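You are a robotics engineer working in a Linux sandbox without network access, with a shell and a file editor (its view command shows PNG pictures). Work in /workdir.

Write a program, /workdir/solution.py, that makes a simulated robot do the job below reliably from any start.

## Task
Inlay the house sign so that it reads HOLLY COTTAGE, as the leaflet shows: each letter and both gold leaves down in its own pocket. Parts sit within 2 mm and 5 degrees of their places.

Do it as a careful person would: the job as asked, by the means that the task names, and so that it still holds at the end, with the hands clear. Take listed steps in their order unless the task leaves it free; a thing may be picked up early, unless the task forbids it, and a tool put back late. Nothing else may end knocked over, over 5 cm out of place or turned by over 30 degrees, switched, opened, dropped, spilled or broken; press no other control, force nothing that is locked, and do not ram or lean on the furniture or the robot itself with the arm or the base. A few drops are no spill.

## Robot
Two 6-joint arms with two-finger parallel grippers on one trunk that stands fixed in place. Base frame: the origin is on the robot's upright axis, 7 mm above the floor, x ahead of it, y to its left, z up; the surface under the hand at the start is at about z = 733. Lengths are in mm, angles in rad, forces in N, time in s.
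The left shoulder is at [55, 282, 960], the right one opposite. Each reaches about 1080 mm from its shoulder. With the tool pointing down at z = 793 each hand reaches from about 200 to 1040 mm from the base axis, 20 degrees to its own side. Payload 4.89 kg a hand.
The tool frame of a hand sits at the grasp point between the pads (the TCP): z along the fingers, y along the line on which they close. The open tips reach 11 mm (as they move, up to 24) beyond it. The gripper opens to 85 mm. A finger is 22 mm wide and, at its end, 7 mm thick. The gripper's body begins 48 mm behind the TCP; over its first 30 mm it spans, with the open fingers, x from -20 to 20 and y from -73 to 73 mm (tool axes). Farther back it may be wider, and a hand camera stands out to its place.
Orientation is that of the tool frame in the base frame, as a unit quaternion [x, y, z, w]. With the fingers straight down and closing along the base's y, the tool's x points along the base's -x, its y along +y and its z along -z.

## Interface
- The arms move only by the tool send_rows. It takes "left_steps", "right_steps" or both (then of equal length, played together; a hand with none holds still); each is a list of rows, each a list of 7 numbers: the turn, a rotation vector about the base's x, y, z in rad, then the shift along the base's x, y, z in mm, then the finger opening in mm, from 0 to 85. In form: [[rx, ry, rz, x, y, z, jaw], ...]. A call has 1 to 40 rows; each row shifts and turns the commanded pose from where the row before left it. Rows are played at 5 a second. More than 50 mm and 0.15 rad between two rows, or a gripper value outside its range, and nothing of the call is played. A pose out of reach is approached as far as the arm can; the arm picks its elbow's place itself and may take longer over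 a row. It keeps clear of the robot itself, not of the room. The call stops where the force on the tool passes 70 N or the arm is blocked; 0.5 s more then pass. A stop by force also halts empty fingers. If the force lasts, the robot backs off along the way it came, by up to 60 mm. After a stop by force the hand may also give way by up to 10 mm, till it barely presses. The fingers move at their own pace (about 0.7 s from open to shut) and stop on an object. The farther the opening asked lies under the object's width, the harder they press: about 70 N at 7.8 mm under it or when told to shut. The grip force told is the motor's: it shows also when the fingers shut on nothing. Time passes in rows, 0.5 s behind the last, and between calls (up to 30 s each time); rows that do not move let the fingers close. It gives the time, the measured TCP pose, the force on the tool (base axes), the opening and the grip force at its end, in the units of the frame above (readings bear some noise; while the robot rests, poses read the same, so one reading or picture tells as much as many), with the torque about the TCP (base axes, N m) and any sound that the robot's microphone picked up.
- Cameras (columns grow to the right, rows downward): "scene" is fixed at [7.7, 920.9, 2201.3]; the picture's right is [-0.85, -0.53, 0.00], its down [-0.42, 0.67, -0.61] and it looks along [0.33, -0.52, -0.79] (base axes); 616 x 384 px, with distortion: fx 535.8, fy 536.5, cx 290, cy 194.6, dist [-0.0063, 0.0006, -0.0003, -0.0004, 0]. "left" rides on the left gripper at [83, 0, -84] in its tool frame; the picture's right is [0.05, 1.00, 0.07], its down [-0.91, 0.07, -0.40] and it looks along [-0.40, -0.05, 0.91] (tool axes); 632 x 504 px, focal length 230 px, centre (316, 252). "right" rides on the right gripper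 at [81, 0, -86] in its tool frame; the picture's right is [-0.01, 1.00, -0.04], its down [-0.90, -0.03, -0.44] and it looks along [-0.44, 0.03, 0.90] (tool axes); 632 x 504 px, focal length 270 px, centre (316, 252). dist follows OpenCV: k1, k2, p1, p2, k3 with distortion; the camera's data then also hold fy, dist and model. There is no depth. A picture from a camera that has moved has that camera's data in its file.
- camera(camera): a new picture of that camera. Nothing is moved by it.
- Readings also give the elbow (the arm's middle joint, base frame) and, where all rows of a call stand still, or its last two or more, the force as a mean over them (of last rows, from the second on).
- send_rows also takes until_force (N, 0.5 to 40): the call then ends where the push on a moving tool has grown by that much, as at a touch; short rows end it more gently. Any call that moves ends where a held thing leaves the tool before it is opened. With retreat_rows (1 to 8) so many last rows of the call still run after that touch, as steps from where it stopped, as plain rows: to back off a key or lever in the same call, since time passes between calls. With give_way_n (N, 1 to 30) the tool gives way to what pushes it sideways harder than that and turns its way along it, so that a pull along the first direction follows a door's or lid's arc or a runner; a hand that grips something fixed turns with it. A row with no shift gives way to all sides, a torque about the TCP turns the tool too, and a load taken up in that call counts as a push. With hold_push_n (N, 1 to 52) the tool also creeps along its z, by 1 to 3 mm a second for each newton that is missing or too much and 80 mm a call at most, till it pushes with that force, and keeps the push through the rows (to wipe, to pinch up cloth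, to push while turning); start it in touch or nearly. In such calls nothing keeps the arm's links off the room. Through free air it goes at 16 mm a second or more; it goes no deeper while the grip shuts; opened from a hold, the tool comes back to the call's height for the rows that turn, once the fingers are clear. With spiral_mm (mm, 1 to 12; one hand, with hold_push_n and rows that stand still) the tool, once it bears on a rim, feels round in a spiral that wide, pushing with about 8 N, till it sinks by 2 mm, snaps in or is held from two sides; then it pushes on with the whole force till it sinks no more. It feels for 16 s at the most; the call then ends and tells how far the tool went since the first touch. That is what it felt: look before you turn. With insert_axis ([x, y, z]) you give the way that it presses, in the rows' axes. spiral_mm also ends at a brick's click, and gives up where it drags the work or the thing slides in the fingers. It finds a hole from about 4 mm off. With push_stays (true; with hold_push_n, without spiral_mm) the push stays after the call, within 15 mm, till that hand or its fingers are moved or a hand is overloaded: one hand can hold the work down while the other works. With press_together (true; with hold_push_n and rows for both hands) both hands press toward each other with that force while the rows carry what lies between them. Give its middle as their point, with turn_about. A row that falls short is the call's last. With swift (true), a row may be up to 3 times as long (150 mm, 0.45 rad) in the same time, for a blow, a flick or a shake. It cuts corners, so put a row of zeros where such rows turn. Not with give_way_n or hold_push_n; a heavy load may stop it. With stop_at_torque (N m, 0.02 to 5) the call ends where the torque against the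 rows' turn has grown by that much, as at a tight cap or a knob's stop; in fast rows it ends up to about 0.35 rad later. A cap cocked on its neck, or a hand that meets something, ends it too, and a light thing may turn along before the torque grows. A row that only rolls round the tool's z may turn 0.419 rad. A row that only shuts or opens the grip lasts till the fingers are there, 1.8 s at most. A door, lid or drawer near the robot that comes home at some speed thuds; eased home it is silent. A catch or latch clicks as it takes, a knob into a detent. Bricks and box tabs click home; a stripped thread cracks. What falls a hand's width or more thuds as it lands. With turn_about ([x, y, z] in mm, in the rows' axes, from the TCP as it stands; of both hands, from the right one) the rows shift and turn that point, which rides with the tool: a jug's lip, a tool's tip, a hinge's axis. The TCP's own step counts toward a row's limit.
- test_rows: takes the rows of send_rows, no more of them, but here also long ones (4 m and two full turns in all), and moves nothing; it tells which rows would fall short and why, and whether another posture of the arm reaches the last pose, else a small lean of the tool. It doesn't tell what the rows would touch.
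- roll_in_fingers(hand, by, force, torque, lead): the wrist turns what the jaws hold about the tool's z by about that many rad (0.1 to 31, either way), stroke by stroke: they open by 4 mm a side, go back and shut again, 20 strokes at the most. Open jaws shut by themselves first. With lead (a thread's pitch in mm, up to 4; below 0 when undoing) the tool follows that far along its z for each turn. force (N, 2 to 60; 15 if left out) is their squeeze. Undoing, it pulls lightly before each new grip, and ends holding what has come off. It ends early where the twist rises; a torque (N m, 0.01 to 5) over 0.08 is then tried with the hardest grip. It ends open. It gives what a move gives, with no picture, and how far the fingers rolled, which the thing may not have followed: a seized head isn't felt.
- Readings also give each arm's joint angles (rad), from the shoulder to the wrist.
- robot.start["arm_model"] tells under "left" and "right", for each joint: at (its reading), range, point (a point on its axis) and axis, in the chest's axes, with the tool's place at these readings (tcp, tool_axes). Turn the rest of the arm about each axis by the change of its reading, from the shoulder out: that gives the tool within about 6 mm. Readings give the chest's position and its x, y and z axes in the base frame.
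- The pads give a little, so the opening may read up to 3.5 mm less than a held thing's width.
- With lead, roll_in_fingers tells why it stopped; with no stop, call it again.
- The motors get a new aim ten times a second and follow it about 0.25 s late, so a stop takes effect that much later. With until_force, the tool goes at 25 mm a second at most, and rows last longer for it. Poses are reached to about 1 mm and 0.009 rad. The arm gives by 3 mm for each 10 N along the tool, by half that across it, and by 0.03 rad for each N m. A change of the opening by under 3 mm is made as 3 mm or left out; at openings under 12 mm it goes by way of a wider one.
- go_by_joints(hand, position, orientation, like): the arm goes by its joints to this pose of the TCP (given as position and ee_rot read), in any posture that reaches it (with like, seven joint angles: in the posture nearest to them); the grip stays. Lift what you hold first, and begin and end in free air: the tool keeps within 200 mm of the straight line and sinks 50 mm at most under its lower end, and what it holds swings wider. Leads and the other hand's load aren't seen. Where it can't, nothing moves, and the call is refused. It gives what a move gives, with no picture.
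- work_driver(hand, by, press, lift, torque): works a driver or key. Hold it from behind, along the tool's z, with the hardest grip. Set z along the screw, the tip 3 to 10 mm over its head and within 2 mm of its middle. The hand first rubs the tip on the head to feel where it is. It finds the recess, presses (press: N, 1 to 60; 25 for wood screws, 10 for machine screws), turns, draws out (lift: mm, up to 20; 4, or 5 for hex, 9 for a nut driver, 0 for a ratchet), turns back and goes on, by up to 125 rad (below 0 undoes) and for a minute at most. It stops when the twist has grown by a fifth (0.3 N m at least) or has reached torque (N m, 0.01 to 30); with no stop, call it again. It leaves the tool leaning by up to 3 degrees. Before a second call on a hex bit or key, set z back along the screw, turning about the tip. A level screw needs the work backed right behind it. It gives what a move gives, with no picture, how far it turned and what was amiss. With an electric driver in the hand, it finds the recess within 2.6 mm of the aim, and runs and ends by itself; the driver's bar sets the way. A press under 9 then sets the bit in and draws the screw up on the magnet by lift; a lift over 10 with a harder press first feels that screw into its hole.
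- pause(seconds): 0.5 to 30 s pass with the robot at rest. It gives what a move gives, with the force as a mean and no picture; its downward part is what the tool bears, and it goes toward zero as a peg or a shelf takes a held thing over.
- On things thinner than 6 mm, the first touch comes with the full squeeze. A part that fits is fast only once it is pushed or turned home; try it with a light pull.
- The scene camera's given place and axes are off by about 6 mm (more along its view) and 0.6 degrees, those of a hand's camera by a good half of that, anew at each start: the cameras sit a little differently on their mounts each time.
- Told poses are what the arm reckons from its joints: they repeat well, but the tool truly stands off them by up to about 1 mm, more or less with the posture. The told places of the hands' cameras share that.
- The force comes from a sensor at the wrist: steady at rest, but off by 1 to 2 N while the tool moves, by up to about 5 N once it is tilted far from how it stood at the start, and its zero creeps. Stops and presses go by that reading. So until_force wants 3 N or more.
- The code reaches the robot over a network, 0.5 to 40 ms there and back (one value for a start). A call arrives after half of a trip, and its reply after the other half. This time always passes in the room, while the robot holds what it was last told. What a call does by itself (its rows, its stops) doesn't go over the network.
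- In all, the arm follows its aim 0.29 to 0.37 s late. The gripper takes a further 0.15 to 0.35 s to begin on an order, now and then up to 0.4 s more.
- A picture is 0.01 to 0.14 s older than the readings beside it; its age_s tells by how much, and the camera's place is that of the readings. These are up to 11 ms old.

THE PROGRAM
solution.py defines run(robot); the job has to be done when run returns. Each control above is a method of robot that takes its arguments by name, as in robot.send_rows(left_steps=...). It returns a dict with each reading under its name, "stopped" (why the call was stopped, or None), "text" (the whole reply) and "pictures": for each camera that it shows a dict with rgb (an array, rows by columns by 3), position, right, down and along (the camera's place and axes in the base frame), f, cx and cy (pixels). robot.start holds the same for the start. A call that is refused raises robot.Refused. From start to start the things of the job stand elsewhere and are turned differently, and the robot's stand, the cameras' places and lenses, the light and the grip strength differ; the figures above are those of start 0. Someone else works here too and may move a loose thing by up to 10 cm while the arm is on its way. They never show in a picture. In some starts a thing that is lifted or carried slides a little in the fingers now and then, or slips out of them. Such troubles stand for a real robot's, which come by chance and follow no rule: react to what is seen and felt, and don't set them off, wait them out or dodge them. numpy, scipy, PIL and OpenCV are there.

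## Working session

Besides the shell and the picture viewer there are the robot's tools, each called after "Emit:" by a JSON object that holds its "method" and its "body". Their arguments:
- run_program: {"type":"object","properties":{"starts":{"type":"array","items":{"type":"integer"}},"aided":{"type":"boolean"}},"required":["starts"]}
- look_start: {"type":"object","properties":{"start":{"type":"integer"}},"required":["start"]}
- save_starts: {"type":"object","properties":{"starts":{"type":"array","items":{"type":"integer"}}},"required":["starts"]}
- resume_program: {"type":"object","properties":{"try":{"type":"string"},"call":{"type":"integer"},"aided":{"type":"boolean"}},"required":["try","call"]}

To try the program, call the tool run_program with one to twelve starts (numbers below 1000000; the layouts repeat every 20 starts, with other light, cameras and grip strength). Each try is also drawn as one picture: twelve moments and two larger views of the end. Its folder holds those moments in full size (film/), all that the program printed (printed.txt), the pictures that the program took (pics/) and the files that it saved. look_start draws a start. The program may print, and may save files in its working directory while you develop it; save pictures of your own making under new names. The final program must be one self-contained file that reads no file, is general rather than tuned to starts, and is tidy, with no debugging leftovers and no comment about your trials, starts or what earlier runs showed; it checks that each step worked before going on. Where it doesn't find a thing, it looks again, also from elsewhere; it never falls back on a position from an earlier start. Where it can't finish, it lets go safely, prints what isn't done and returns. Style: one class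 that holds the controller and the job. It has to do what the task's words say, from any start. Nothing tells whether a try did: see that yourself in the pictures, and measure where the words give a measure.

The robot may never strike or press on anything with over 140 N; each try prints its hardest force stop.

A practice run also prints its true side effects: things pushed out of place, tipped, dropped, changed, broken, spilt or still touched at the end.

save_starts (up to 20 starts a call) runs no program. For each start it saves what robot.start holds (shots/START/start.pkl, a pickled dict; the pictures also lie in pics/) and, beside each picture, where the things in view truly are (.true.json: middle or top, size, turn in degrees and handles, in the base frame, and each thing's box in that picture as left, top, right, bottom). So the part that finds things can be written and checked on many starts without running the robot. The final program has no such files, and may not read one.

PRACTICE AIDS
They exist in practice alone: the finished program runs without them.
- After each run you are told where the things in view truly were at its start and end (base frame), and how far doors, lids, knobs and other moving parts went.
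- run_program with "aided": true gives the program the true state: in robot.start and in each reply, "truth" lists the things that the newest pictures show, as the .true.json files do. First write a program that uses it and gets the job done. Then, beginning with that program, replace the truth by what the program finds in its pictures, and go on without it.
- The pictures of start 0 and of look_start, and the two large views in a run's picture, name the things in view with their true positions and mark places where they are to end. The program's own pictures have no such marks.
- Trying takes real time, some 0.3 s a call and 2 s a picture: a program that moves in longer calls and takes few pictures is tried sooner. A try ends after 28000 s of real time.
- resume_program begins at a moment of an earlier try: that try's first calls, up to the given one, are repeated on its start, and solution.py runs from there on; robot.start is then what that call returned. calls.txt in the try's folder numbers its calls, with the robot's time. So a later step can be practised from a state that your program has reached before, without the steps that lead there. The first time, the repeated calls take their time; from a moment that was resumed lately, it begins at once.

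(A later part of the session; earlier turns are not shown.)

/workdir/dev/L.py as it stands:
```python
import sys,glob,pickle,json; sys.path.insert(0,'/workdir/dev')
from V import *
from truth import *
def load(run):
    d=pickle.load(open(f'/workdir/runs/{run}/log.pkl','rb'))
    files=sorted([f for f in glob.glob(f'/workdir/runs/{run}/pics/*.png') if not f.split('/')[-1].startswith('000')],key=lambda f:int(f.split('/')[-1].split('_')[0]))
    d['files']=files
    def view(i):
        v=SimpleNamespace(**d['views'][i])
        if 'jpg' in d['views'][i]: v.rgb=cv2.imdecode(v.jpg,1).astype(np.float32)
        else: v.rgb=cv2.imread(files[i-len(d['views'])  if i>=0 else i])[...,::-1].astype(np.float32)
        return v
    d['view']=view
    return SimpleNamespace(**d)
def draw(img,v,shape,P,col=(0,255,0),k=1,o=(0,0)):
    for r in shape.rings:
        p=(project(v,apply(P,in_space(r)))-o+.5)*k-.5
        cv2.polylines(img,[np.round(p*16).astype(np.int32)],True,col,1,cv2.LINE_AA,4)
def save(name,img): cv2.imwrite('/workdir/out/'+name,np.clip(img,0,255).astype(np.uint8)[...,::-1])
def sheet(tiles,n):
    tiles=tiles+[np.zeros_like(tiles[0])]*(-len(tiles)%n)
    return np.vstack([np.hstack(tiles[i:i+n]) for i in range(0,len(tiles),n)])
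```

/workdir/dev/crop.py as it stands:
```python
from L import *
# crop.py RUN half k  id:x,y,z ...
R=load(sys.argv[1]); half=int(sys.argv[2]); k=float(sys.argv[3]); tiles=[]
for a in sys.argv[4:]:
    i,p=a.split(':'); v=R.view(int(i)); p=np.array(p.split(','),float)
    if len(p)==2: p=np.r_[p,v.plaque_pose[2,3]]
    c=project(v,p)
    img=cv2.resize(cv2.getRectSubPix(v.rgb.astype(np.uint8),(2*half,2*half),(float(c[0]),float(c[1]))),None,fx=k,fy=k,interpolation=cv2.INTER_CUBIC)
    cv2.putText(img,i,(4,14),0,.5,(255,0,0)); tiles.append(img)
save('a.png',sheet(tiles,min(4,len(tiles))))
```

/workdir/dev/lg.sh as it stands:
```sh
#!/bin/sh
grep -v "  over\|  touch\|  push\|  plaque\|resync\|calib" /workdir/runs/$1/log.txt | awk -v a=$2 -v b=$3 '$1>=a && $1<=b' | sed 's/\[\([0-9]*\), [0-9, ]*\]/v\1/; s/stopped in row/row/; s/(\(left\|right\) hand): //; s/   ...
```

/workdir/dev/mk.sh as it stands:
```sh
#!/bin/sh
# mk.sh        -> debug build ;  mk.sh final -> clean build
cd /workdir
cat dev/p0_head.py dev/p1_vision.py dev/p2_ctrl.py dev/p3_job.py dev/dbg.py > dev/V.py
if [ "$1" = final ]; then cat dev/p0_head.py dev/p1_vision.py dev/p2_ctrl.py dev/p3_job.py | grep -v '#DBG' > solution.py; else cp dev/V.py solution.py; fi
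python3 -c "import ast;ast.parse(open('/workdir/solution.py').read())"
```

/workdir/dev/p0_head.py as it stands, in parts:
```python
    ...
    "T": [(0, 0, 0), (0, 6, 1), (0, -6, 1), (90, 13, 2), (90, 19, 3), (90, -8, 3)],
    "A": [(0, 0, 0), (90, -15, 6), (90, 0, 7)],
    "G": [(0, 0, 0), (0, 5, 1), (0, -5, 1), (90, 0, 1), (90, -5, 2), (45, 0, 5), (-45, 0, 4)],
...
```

Emit:
{"method": "run_program", "body": {"starts": [200,203,205,206,210,211,213,217]}}

```text
start 200: the program ran to its end; ended at 576 s after 346 calls; force stops 0; side effects: none; picture: runs/019_start200/film.png
truly, at the start (base frame, mm): house sign plaque middle [702.0, -16.0, 745.0], turned -179.0 degrees; letter h inlay middle [793.0, -253.0, 747.0], turned -170.0 degrees; letter o inlay middle [620.0, -230.0, 753.0], turned -72.0 degrees; letter l inlay middle [814.0, 330.0, 747.0], turned -12.0 degrees; letter l inlay middle [717.0, -350.0, 747.0], turned -118.0 degrees; letter y inlay middle [777.0, 278.0, 747.0], turned -26.0 degrees; letter c inlay middle [842.0, 215.0, 747.0], turned 18.0 degrees; letter o inlay middle [645.0, 201.0, 741.0], turned -89.0 degrees; letter t inlay middle [648.0, 397.0, 741.0], turned -127.0 degrees; letter t inlay middle [489.0, -264.0, 741.0], turned -47.0 degrees; letter a inlay middle [785.0, 216.0, 747.0], turned -34.0 degrees; letter g inlay middle [561.0, -178.0, 741.0], turned 59.0 degrees; letter e inlay middle [717.0, -296.0, 747.0], turned 72.0 degrees; holly leaf inlay middle [873.0, 322.0, 747.0], turned -138.0 degrees; holly leaf inlay middle [817.0, -327.0, 747.0], turned 48.0 degrees; second letter board middle [722.0, -323.0, 739.0], turned -89.0 degrees
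truly, at the end (base frame, mm): house sign plaque middle [703.0, -15.0, 745.0], turned -179.0 degrees; letter h inlay middle [783.0, -43.0, 760.0], turned -179.0 degrees; letter o inlay middle [739.0, -44.0, 760.0], turned 1.0 degrees; letter l inlay middle [661.0, -45.0, 760.0], turned -179.0 degrees; letter l inlay middle [698.0, -45.0, 760.0], turned -179.0 degrees; letter y inlay middle [625.0, -46.0, 760.0], turned -180.0 degrees; letter c inlay middle [827.0, 32.0, 760.0], turned -180.0 degrees; letter o inlay middle [784.0, 32.0, 760.0], turned 1.0 degrees; letter t inlay middle [740.0, 31.0, 760.0], turned -179.0 degrees; letter t inlay middle [699.0, 30.0, 760.0], turned -180.0 degrees; letter a inlay middle [660.0, 30.0, 760.0], turned -179.0 degrees; letter g inlay middle [615.0, 30.0, 760.0], turned 180.0 degrees; letter e inlay middle [574.0, 29.0, 760.0], turned -179.0 degrees; holly leaf inlay middle [570.0, -47.0, 760.0], turned -140.0 degrees; holly leaf inlay middle [835.0, -43.0, 760.0], turned -39.0 degrees; blue t-shirt middle [459.0, -734.0, 774.0], its own corners (two of the hem, then the upper outer ends) [[490.0, -620.0, 735.0], [475.0, -748.0, 735.0], [375.0, -616.0, 736.0], [541.0, -675.0, 734.0]], the middle of its top edge [411.0, -861.0, 739.0], 13% lying open
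All parts are in their pockets.

sim 575.9 real 491 cpu 37 pics 74

start 203: the program ran to its end; ended at 549 s after 334 calls; force stops 0; side effects: none; picture: runs/019_start203/film.png
truly, at the start (base frame, mm): house sign plaque middle [785.0, -29.0, 748.0], turned -89.0 degrees; letter h inlay middle [521.0, 251.0, 745.0], turned -127.0 degrees; letter o inlay middle [796.0, 260.0, 750.0], turned 150.0 degrees; letter l inlay middle [832.0, -296.0, 750.0], turned 171.0 degrees; letter l inlay middle [875.0, -362.0, 750.0], turned -156.0 degrees; letter y inlay middle [618.0, 312.0, 750.0], turned 31.0 degrees; letter c inlay middle [711.0, 246.0, 750.0], turned 176.0 degrees; letter o inlay middle [779.0, -358.0, 750.0], turned -130.0 degrees; letter t inlay middle [533.0, 176.0, 745.0], turned 135.0 degrees; letter t inlay middle [894.0, -250.0, 750.0], turned 15.0 degrees; letter a inlay middle [778.0, -303.0, 750.0], turned -66.0 degrees; letter g inlay middle [683.0, -331.0, 745.0], turned 23.0 degrees; letter e inlay middle [680.0, 318.0, 750.0], turned -100.0 degrees; holly leaf inlay middle [756.0, 389.0, 750.0], turned -100.0 degrees; holly leaf inlay middle [934.0, -346.0, 750.0], turned 91.0 degrees; first letter board middle [714.0, 293.0, 743.0], turned -66.0 degrees
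truly, at the end (base frame, mm): house sign plaque middle [785.0, -29.0, 748.0], turned -89.0 degrees; letter h inlay middle [809.0, 42.0, 761.0], turned -90.0 degrees; letter o inlay middle [810.0, 3.0, 761.0], turned -89.0 degrees; letter l inlay middle [811.0, -34.0, 761.0], turned -89.0 degrees; letter l inlay middle [811.0, -66.0, 761.0], turned -89.0 degrees; letter c inlay middle [742.0, 81.0, 761.0], turned -89.0 degrees; letter o inlay middle [742.0, 43.0, 761.0], turned 91.0 degrees; letter t inlay middle [744.0, -33.0, 761.0], turned -89.0 degrees; letter t inlay middle [743.0, 4.0, 761.0], turned -89.0 degrees; letter a inlay middle [745.0, -67.0, 761.0], turned -89.0 degrees; letter g inlay middle [746.0, -107.0, 761.0], turned -89.0 degrees; letter e inlay middle [746.0, -144.0, 761.0], turned -89.0 degrees; holly leaf inlay middle [809.0, 89.0, 761.0], turned 51.0 degrees; yellow cloth middle [411.0, 609.0, 757.0], its own corners [[495.0, 678.0, 738.0], [403.0, 622.0, 738.0], [305.0, 514.0, 738.0], [404.0, 709.0, 738.0]], 28% lying open
All parts are in their pockets.

sim 548.7 real 475 cpu 33 pics 73

start 205: the program ran to its end; ended at 612 s after 354 calls; force stops 0; side effects: none; picture: runs/019_start205/film.png
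truly, at the start (base frame, mm): house sign plaque middle [727.0, 235.0, 760.0], turned -74.0 degrees; letter h inlay middle [456.0, 585.0, 757.0], turned -103.0 degrees; letter o inlay middle [728.0, -41.0, 763.0], turned 14.0 degrees; letter l inlay middle [607.0, 447.0, 763.0], turned 94.0 degrees; letter l inlay middle [719.0, -134.0, 763.0], turned 152.0 degrees; letter y inlay middle [656.0, -57.0, 763.0], turned -125.0 degrees; letter c inlay middle [670.0, 471.0, 763.0], turned 145.0 degrees; letter o inlay middle [792.0, 1.0, 763.0], turned 141.0 degrees; letter t inlay middle [453.0, 423.0, 757.0], turned -155.0 degrees; letter t inlay middle [569.0, -187.0, 757.0], turned 34.0 degrees; letter a inlay middle [523.0, 543.0, 763.0], turned -162.0 degrees; letter g inlay middle [580.0, -100.0, 757.0], turned -158.0 degrees; letter e inlay middle [586.0, 484.0, 763.0], turned 67.0 degrees; holly leaf inlay middle [660.0, 577.0, 763.0], turned 52.0 degrees; holly leaf inlay middle [803.0, -65.0, 763.0], turned 113.0 degrees; first letter board middle [616.0, 529.0, 755.0], turned -84.0 degrees
truly, at the end (base frame, mm): house sign plaque middle [727.0, 235.0, 760.0], turned -74.0 degrees; letter h inlay middle [732.0, 311.0, 773.0], turned -74.0 degrees; letter o inlay middle [743.0, 273.0, 773.0], turned -74.0 degrees; letter l inlay middle [763.0, 207.0, 773.0], turned -74.0 degrees; letter l inlay middle [754.0, 238.0, 773.0], turned -74.0 degrees; letter y inlay middle [772.0, 175.0, 773.0], turned -74.0 degrees; letter c inlay middle [656.0, 331.0, 773.0], turned -74.0 degrees; letter o inlay middle [667.0, 294.0, 773.0], turned 106.0 degrees; letter t inlay middle [688.0, 221.0, 773.0], turned -74.0 degrees; letter t inlay middle [678.0, 257.0, 773.0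], turned -73.0 degrees; letter a inlay middle [698.0, 187.0, 773.0], turned -73.0 degrees; letter g inlay middle [709.0, 148.0, 773.0], turned -74.0 degrees; letter e inlay middle [720.0, 112.0, 773.0], turned -73.0 degrees; holly leaf inlay middle [719.0, 357.0, 773.0], turned 66.0 degrees; holly leaf inlay middle [786.0, 128.0, 773.0], turned -34.0 degrees; first letter board middle [616.0, 529.0, 755.0], turned -84.0 degrees
All parts are in their pockets.
277:BLOCKED 277:LOST
sim 611.8 real 533 cpu 65 pics 85

start 206: the program ran to its end; ended at 678 s after 375 calls; force stops 0; side effects: none; picture: runs/019_start206/film.png
truly, at the start (base frame, mm): house sign plaque middle [722.0, -177.0, 756.0], turned -178.0 degrees; letter h inlay middle [622.0, 205.0, 753.0], turned 150.0 degrees; letter o inlay middle [663.0, -486.0, 759.0], turned -88.0 degrees; letter l inlay middle [720.0, -466.0, 759.0], turned 105.0 degrees; letter l inlay middle [684.0, -376.0, 759.0], turned -168.0 degrees; letter y inlay middle [851.0, 84.0, 759.0], turned 15.0 degrees; letter c inlay middle [613.0, -409.0, 759.0], turned -175.0 degrees; letter o inlay middle [644.0, 78.0, 753.0], turned 177.0 degrees; letter t inlay middle [762.0, 133.0, 759.0], turned -103.0 degrees; letter t inlay middle [791.0, -436.0, 759.0], turned 157.0 degrees; letter a inlay middle [908.0, 61.0, 759.0], turned 64.0 degrees; letter g inlay middle [502.0, -457.0, 753.0], turned -72.0 degrees; letter e inlay middle [856.0, 172.0, 759.0], turned 30.0 degrees; holly leaf inlay middle [927.0, 154.0, 759.0], turned 171.0 degrees; holly leaf inlay middle [798.0, -506.0, 759.0], turned 97.0 degrees; second letter board middle [705.0, -454.0, 752.0], turned -84.0 degrees
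truly, at the end (base frame, mm): house sign plaque middle [722.0, -177.0, 756.0], turned -178.0 degrees; letter h inlay middle [794.0, -201.0, 769.0], turned -178.0 degrees; letter o inlay middle [793.0, -134.0, 769.0], turned 2.0 degrees; letter l inlay middle [686.0, -204.0, 769.0], turned -178.0 degrees; letter l inlay middle [718.0, -203.0, 769.0], turned -179.0 degrees; letter y inlay middle [654.0, -205.0, 769.0], turned -178.0 degrees; letter c inlay middle [832.0, -133.0, 769.0], turned -178.0 degrees; letter o inlay middle [755.0, -202.0, 769.0], turned 2.0 degrees; letter t inlay middle [718.0, -137.0, 769.0], turned -178.0 degrees; letter t inlay middle [755.0, -135.0, 769.0], turned -178.0 degrees; letter a inlay middle [684.0, -138.0, 769.0], turned -178.0 degrees; letter g inlay middle [644.0, -139.0, 769.0], turned -178.0 degrees; letter e inlay middle [608.0, -140.0, 769.0], turned -178.0 degrees; holly leaf inlay middle [606.0, -207.0, 769.0], turned -138.0 degrees; holly leaf inlay middle [840.0, -199.0, 769.0], turned -39.0 degrees; blue t-shirt middle [423.0, -834.0, 786.0], its own corners (two of the hem, then the upper outer ends) [[459.0, -722.0, 747.0], [438.0, -849.0, 747.0], [344.0, -712.0, 748.0], [508.0, -779.0, 747.0]], the middle of its top edge [369.0, -959.0, 751.0], 13% lying open
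All parts are in their pockets.
374:MEASURE 415:PICK 456:PICK
sim 678.3 real 566 cpu 41 pics 83

start 210: the program ran to its end; ended at 549 s after 331 calls; force stops 0; side effects: none; picture: runs/019_start210/film.png
truly, at the start (base frame, mm): house sign plaque middle [609.0, -82.0, 756.0], turned 5.0 degrees; letter h inlay middle [629.0, 284.0, 759.0], turned -19.0 degrees; letter o inlay middle [703.0, -348.0, 759.0], turned -19.0 degrees; letter l inlay middle [623.0, -333.0, 759.0], turned 71.0 degrees; letter l inlay middle [630.0, -466.0, 759.0], turned 63.0 degrees; letter y inlay middle [757.0, 127.0, 759.0], turned -87.0 degrees; letter c inlay middle [550.0, -372.0, 759.0], turned 37.0 degrees; letter o inlay middle [519.0, 113.0, 753.0], turned -105.0 degrees; letter t inlay middle [543.0, 209.0, 753.0], turned 173.0 degrees; letter t inlay middle [452.0, -261.0, 753.0], turned -13.0 degrees; letter a inlay middle [696.0, 151.0, 759.0], turned -36.0 degrees; letter g inlay middle [474.0, -380.0, 753.0], turned 173.0 degrees; letter e inlay middle [698.0, 280.0, 759.0], turned -2.0 degrees; holly leaf inlay middle [742.0, 267.0, 759.0], turned 90.0 degrees; holly leaf inlay middle [700.0, -433.0, 759.0], turned -106.0 degrees; first letter board middle [704.0, 208.0, 751.0], turned -97.0 degrees
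truly, at the end (base frame, mm): house sign plaque middle [609.0, -82.0, 756.0], turned 5.0 degrees; letter h inlay middle [531.0, -61.0, 770.0], turned 5.0 degrees; letter o inlay middle [535.0, -132.0, 770.0], turned -175.0 degrees; letter l inlay middle [611.0, -55.0, 770.0], turned 5.0 degrees; letter l inlay middle [645.0, -52.0, 770.0], turned 5.0 degrees; letter y inlay middle [680.0, -50.0, 770.0], turned 5.0 degrees; letter c inlay middle [494.0, -135.0, 770.0], turned 5.0 degrees; letter o inlay middle [572.0, -58.0, 770.0], turned -176.0 degrees; letter t inlay middle [615.0, -126.0, 770.0], turned 5.0 degrees; letter t inlay middle [576.0, -129.0, 770.0], turned 5.0 degrees; letter a inlay middle [651.0, -123.0, 770.0], turned 5.0 degrees; letter g inlay middle [694.0, -119.0, 770.0], turned 5.0 degrees; letter e inlay middle [733.0, -116.0, 770.0], turned 5.0 degrees; holly leaf inlay middle [482.0, -64.0, 770.0], turned 145.0 degrees; holly leaf inlay middle [731.0, -44.0, 770.0], turned 45.0 degrees; yellow cloth middle [532.0, 609.0, 765.0], its own corners [[634.0, 647.0, 746.0], [528.0, 624.0, 746.0], [401.0, 554.0, 746.0], [557.0, 705.0, 746.0]], 28% lying open
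All parts are in their pockets.

sim 549.1 real 453 cpu 31 pics 73

start 211: the program ran to its end; ended at 636 s after 398 calls; force stops 0; side effects: none; picture: runs/019_start211/film.png
truly, at the start (base frame, mm): house sign plaque middle [534.0, -49.0, 749.0], turned 169.0 degrees; letter h inlay middle [719.0, -275.0, 752.0], turned 151.0 degrees; letter o inlay middle [632.0, 188.0, 752.0], turned -175.0 degrees; letter l inlay middle [639.0, 273.0, 752.0], turned -166.0 degrees; letter l inlay middle [647.0, -243.0, 752.0], turned 73.0 degrees; letter y inlay middle [474.0, -365.0, 746.0], turned -62.0 degrees; letter c inlay middle [699.0, 232.0, 752.0], turned -144.0 degrees; letter o inlay middle [397.0, 285.0, 746.0], turned 33.0 degrees; letter t inlay middle [420.0, 166.0, 746.0], turned 163.0 degrees; letter t inlay middle [580.0, -419.0, 752.0], turned 120.0 degrees; letter a inlay middle [602.0, -323.0, 752.0], turned 144.0 degrees; letter g inlay middle [552.0, 237.0, 752.0], turned 136.0 degrees; letter e inlay middle [631.0, -394.0, 752.0], turned -108.0 degrees; holly leaf inlay middle [646.0, 331.0, 752.0], turned -142.0 degrees; holly leaf inlay middle [693.0, -329.0, 752.0], turned 10.0 degrees; second letter board middle [648.0, -338.0, 744.0], turned -78.0 degrees
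truly, at the end (base frame, mm): house sign plaque middle [534.0, -49.0, 749.0], turned 169.0 degrees; letter h inlay middle [605.0, -91.0, 763.0], turned 169.0 degrees; letter o inlay middle [563.0, -83.0, 763.0], turned -10.0 degrees; letter l inlay middle [490.0, -69.0, 763.0], turned 170.0 degrees; letter l inlay middle [524.0, -76.0, 763.0], turned 170.0 degrees; letter y inlay middle [455.0, -63.0, 763.0], turned 169.0 degrees; letter c inlay middle [661.0, -28.0, 763.0], turned 169.0 degrees; letter o inlay middle [620.0, -20.0, 763.0], turned 169.0 degrees; letter t inlay middle [579.0, -13.0, 763.0], turned 169.0 degrees; letter t inlay middle [540.0, -5.0, 763.0], turned 169.0 degrees; letter a inlay middle [503.0, 2.0, 763.0], turned 169.0 degrees; letter g inlay middle [461.0, 10.0, 763.0], turned 169.0 degrees; letter e inlay middle [421.0, 17.0, 763.0], turned 169.0 degrees; holly leaf inlay middle [404.0, -53.0, 763.0], turned -151.0 degrees; holly leaf inlay middle [655.0, -102.0, 763.0], turned -51.0 degrees; yellow cloth middle [373.0, 634.0, 758.0], its own corners [[467.0, 689.0, 739.0], [368.0, 648.0, 739.0], [253.0, 558.0, 739.0], [382.0, 734.0, 739.0]], 28% lying open
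All parts are in their pockets.
270:SLID
sim 636.1 real 557 cpu 33 pics 74

start 213: the program ran to its end; ended at 746 s after 441 calls; force stops 0; side effects: none; picture: runs/019_start213/film.png
truly, at the start (base frame, mm): house sign plaque middle [802.0, 69.0, 746.0], turned 86.0 degrees; letter h inlay middle [617.0, 360.0, 742.0], turned 45.0 degrees; letter o inlay middle [897.0, 307.0, 748.0], turned 46.0 degrees; letter l inlay middle [792.0, 429.0, 748.0], turned -137.0 degrees; letter l inlay middle [817.0, -236.0, 748.0], turned 69.0 degrees; letter y inlay middle [610.0, -331.0, 742.0], turned 180.0 degrees; letter c inlay middle [748.0, 300.0, 748.0], turned 27.0 degrees; letter o inlay middle [800.0, 338.0, 748.0], turned 54.0 degrees; letter t inlay middle [597.0, 263.0, 742.0], turned 152.0 degrees; letter t inlay middle [631.0, -256.0, 742.0], turned -74.0 degrees; letter a inlay middle [862.0, -200.0, 748.0], turned 48.0 degrees; letter g inlay middle [733.0, -214.0, 748.0], turned -145.0 degrees; letter e inlay middle [802.0, -316.0, 748.0], turned -171.0 degrees; holly leaf inlay middle [925.0, 456.0, 752.0], turned -111.0 degrees; holly leaf inlay middle [857.0, -316.0, 748.0], turned -7.0 degrees; second letter board middle [798.0, -254.0, 741.0], turned -91.0 degrees
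truly, at the end (base frame, mm): house sign plaque middle [803.0, 69.0, 746.0], turned 86.0 degrees; letter h inlay middle [770.0, -6.0, 760.0], turned 86.0 degrees; letter o inlay middle [772.0, 36.0, 760.0], turned 86.0 degrees; letter l inlay middle [775.0, 77.0, 760.0], turned 86.0 degrees; letter l inlay middle [778.0, 111.0, 760.0], turned 86.0 degrees; letter y inlay middle [780.0, 147.0, 760.0], turned 86.0 degrees; letter c inlay middle [839.0, -55.0, 760.0], turned 86.0 degrees; letter o inlay middle [842.0, -13.0, 760.0], turned 87.0 degrees; letter t inlay middle [845.0, 29.0, 760.0], turned 86.0 degrees; letter t inlay middle [848.0, 69.0, 760.0], turned 86.0 degrees; letter a inlay middle [851.0, 107.0, 760.0], turned 86.0 degrees; letter g inlay middle [854.0, 151.0, 760.0], turned 86.0 degrees; letter e inlay middle [856.0, 191.0, 760.0], turned 86.0 degrees; holly leaf inlay middle [766.0, -57.0, 760.0], turned -134.0 degrees; holly leaf inlay middle [783.0, 200.0, 760.0], turned 126.0 degrees; blue t-shirt middle [624.0, -699.0, 775.0], its own corners (two of the hem, then the upper outer ends) [[634.0, -582.0, 736.0], [643.0, -710.0, 736.0], [520.0, -599.0, 737.0], [695.0, -627.0, 735.0]], the middle of its top edge [600.0, -833.0, 740.0], 13% lying open
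All parts are in their pockets.
202:PHANTOM 603:MEASURE
sim 745.7 real 625 cpu 42 pics 87

start 217: the program ran to its end; ended at 623 s after 360 calls; force stops 0; side effects: none; picture: runs/019_start217/film.png
truly, at the start (base frame, mm): house sign plaque middle [773.0, -28.0, 753.0], turned -75.0 degrees; letter h inlay middle [489.0, 266.0, 749.0], turned -173.0 degrees; letter o inlay middle [716.0, -346.0, 755.0], turned -42.0 degrees; letter l inlay middle [648.0, 352.0, 755.0], turned 158.0 degrees; letter l inlay middle [785.0, -380.0, 755.0], turned -45.0 degrees; letter y inlay middle [572.0, -261.0, 749.0], turned 88.0 degrees; letter c inlay middle [647.0, 234.0, 755.0], turned 151.0 degrees; letter o inlay middle [587.0, 105.0, 749.0], turned 177.0 degrees; letter t inlay middle [562.0, 302.0, 757.0], turned 158.0 degrees; letter t inlay middle [608.0, -334.0, 749.0], turned 123.0 degrees; letter a inlay middle [862.0, -293.0, 755.0], turned -83.0 degrees; letter g inlay middle [722.0, 249.0, 755.0], turned -178.0 degrees; letter e inlay middle [796.0, -304.0, 755.0], turned -85.0 degrees; holly leaf inlay middle [709.0, 322.0, 755.0], turned 161.0 degrees; holly leaf inlay middle [848.0, -372.0, 755.0], turned -49.0 degrees; second letter board middle [800.0, -341.0, 747.0], turned -84.0 degrees
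truly, at the end (base frame, mm): house sign plaque middle [774.0, -28.0, 753.0], turned -75.0 degrees; letter h inlay middle [781.0, 53.0, 767.0], turned -75.0 degrees; letter o inlay middle [711.0, 36.0, 767.0], turned 105.0 degrees; letter l inlay middle [801.0, -25.0, 767.0], turned -75.0 degrees; letter l inlay middle [811.0, -59.0, 767.0], turned -75.0 degrees; letter y inlay middle [820.0, -93.0, 767.0], turned -75.0 degrees; letter c inlay middle [700.0, 77.0, 767.0], turned -75.0 degrees; letter o inlay middle [792.0, 12.0, 767.0], turned 105.0 degrees; letter t inlay middle [732.0, -42.0, 767.0], turned -75.0 degrees; letter t inlay middle [722.0, -4.0, 767.0], turned -76.0 degrees; letter a inlay middle [741.0, -78.0, 767.0], turned -75.0 degrees; letter g inlay middle [752.0, -119.0, 767.0], turned -75.0 degrees; letter e inlay middle [763.0, -158.0, 767.0], turned -76.0 degrees; holly leaf inlay middle [768.0, 102.0, 767.0], turned 65.0 degrees; holly leaf inlay middle [834.0, -143.0, 767.0], turned -35.0 degrees; yellow cloth middle [365.0, 589.0, 761.0], its own corners [[448.0, 659.0, 743.0], [357.0, 601.0, 743.0], [262.0, 491.0, 743.0], [356.0, 688.0, 743.0]], 28% lying open
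All parts are in their pockets.

sim 623.3 real 526 cpu 51 pics 80
```

```bash
cd /workdir; sed -i '/cKDTree/d' dev/p0_head.py; sh dev/lg.sh 019_start206 360 480 200; echo; sh dev/lg.sh 019_start213 190 225 200; grep -h "SHORT" runs/019_*/log.txt; python3 dev/crop.py 019_start203 240 1 71:785,-29 72:785,-29
```

```text
 360 seat [-0.24 -0.14 0. 0. 0. -0.18] 0.97 0.97 1
 360 == T
 360 plan left T [762. 133.] insert 0.51 tilt 1 rest 0 room 8 g 0.00
 371 scan 46 T(762,133,21|0.99,0.88) E(855,172,21|1.00,0.85)
 371 plan left T [762. 133.] insert -0.89 tilt 1 rest 0 room 8 g 0.00
 374 measure 47 [ 0. -0.73 0.48 1.29 -1.51 -0.21] tilt 2.40 h 6.86 0.43 [0.65]
 374 MEASURE FAILED
 374 plan left T [762. 133.] insert 0.11 tilt 1 rest 0 room 8 g 0.00
 376 scan 48 E(856,172,21|1.00,0.88) T(848,126,19|0.99,0.86)
 376 plan left T [848. 126.] insert 0.11 tilt 1 rest 0 room 8 g 0.00
 380 scan 49 E(855,172,20|0.99,0.90) T(847,126,21|0.98,0.84) leaf(928,154,20|0.95,0.83) A(909,60,19|0.95,0.75)
 380 plan left T [847. 126.] insert -0.89 tilt 0 rest 0 room 8 g 0.00
 383 measure 50 [-0.02 0.04 -0.21 -0.35 0.28 0.05] tilt 0.46 h 6.29 0.98 [0.98]
 389 grip 37.92 37.70 81.40 [0.4, 0.1, -0.4]
 393 held 51 [-0.28 -0.1 0. -0. 0. -0.24] 0.69 37.70
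 402 seat [0.17 0.16 0. 0. 0. 0.21] 0.98 0.99 1
 402 == A
 402 plan left A [909. 60.] lay_down 10.60 tilt 9 rest 0 room 8 g 9.50
 406 scan 53 E(856,172,20|0.99,0.85) leaf(928,154,20|0.95,0.84) A(909,60,18|0.92,0.66)
 406 plan left A [909. 60.] lay_down 9.63 tilt 9 rest 0 room 8 g 9.50
 409 measure 54 [-0.23 1.51 2.23 1.32 0.55 -0.28] tilt 0.57 h 6.43 0.96 [0.94]
 415 grip 30.25 20.30 10.10 [-0.8, 0.8, 0.4]
 415 PICK FAILED [ 0.06 -0.22 -0.33 -0.31 -0.05 -0.02] None
 422 plan right A [908. 61.] insert 10.76 tilt 26 rest 0 room 8 g 8.20
 434 scan 56 A(924,52,21|0.98,0.67)
 434 plan left A [924. 52.] lay_down 11.56 tilt 15 rest 0 room 8 g 11.00
 446 scan 57 E(864,168,20|0.99,0.84) leaf(937,152,20|0.97,0.81) A(924,53,18|0.91,0.69)
 446 plan left A [924. 53.] lay_down 10.21 tilt 17 rest 0 room 8 g 11.00
 450 measure 58 [-0.25 2.63 3.86 1.58 0.78 -0.23] tilt 1.02 h 7.36 0.96 [0.91]
 456 grip 34.94 25.50 1.60 [-1.0, 1.4, 6.0]
 456 PICK FAILED [-1.25 -0.6 -5.15 -0.2 -0.11 0.01] None
 464 plan right A [922. 54.] insert 11.45 tilt 26 rest 0 room 8 g 8.20
 475 scan 60 A(925,50,19|0.96,0.72)
 475 plan right A [925. 50.] insert 10.07 tilt 26 rest 0 room 8 g 8.20
 479 measure 61 [ 0.55 0.73 1.83 1.46 0.52 -0.14] tilt 0.85 h 6.71 0.99 [0.97]

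 199 seat [ 0.46 -0.12 -0. -0. 0. -0.52] 0.93 0.95 1
 199 == L
 199 plan left L [819. 258.] insert 1.15 tilt 4 rest 0 room 8 g 1.00
 202 scan 26 C(748,300,22|0.95,0.86)
 202 PHANTOM
 206 scan 27 O(800,337,22|0.98,0.92)
 206 plan right L [ 817. -236.] insert 1.61 tilt 1 rest 0 room 8 g 0.00
 220 scan 28 L(817,-236,23|0.99,0.89) G(732,-214,22|0.97,0.87) A(862,-199,22|0.97,0.81) leaf(857,-315,23|0.94,0.73)
 220 plan right L [ 817. -236.] insert 0.21 tilt 0 rest 0 room 8 g 0.00
 223 measure 29 [ 0.01 -0.05 -0.27 0.18 -0.05 0.2 ] tilt 0.17 h 6.89 0.99 [0.98]
```

View /workdir/out/a.png

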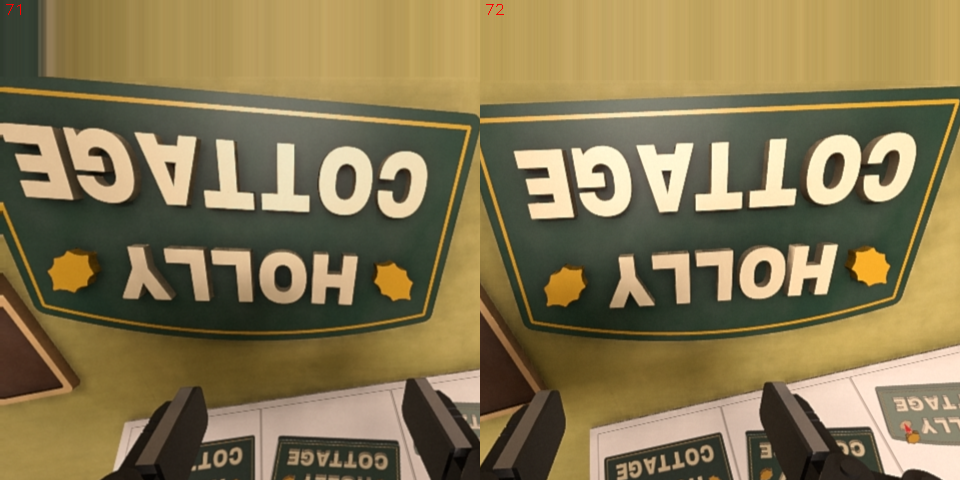

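```bash
cd /workdir; grep -c cKDTree dev/p0_head.py; python3 dev/crop.py 019_start206 110 2 53:909,60 54:909,60 56:924,52 57:924,53 58:924,53 60:925,50 61:925,50
```

```text
0
```

View /workdir/out/a.png

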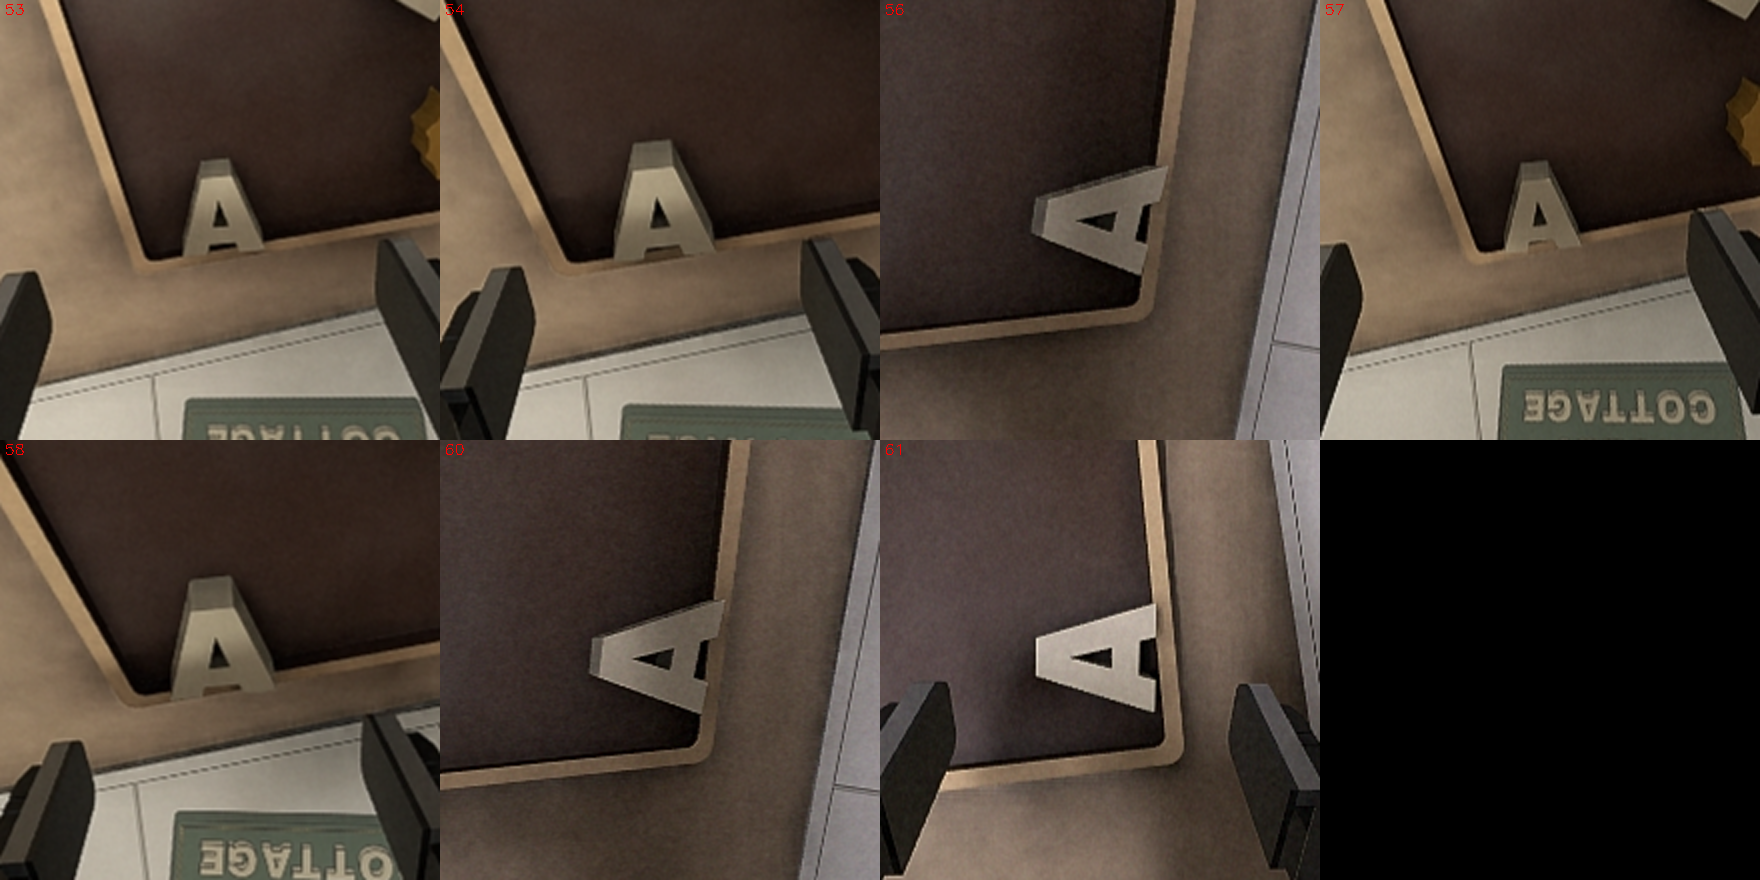

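```bash
cd /workdir; sed -i 's/"A": \[(0, 0, 0), (90, -15, 6), (90, 0, 7)\]/"A": [(0, 0, 0), (90, -16, 8)]/' dev/p0_head.py; grep -n '"A": \[' dev/p0_head.py; sed -i 's/^DROP_TEST, DROP_TILT = .*/DROP_TEST, DROP_TILT = 0.6, 0.55/' dev/dbg.py; sh dev/mk.sh; cp dev/p?_*.py dev/bak/
```

```text
91:    "A": [(0, 0, 0), (90, -16, 8)],
```

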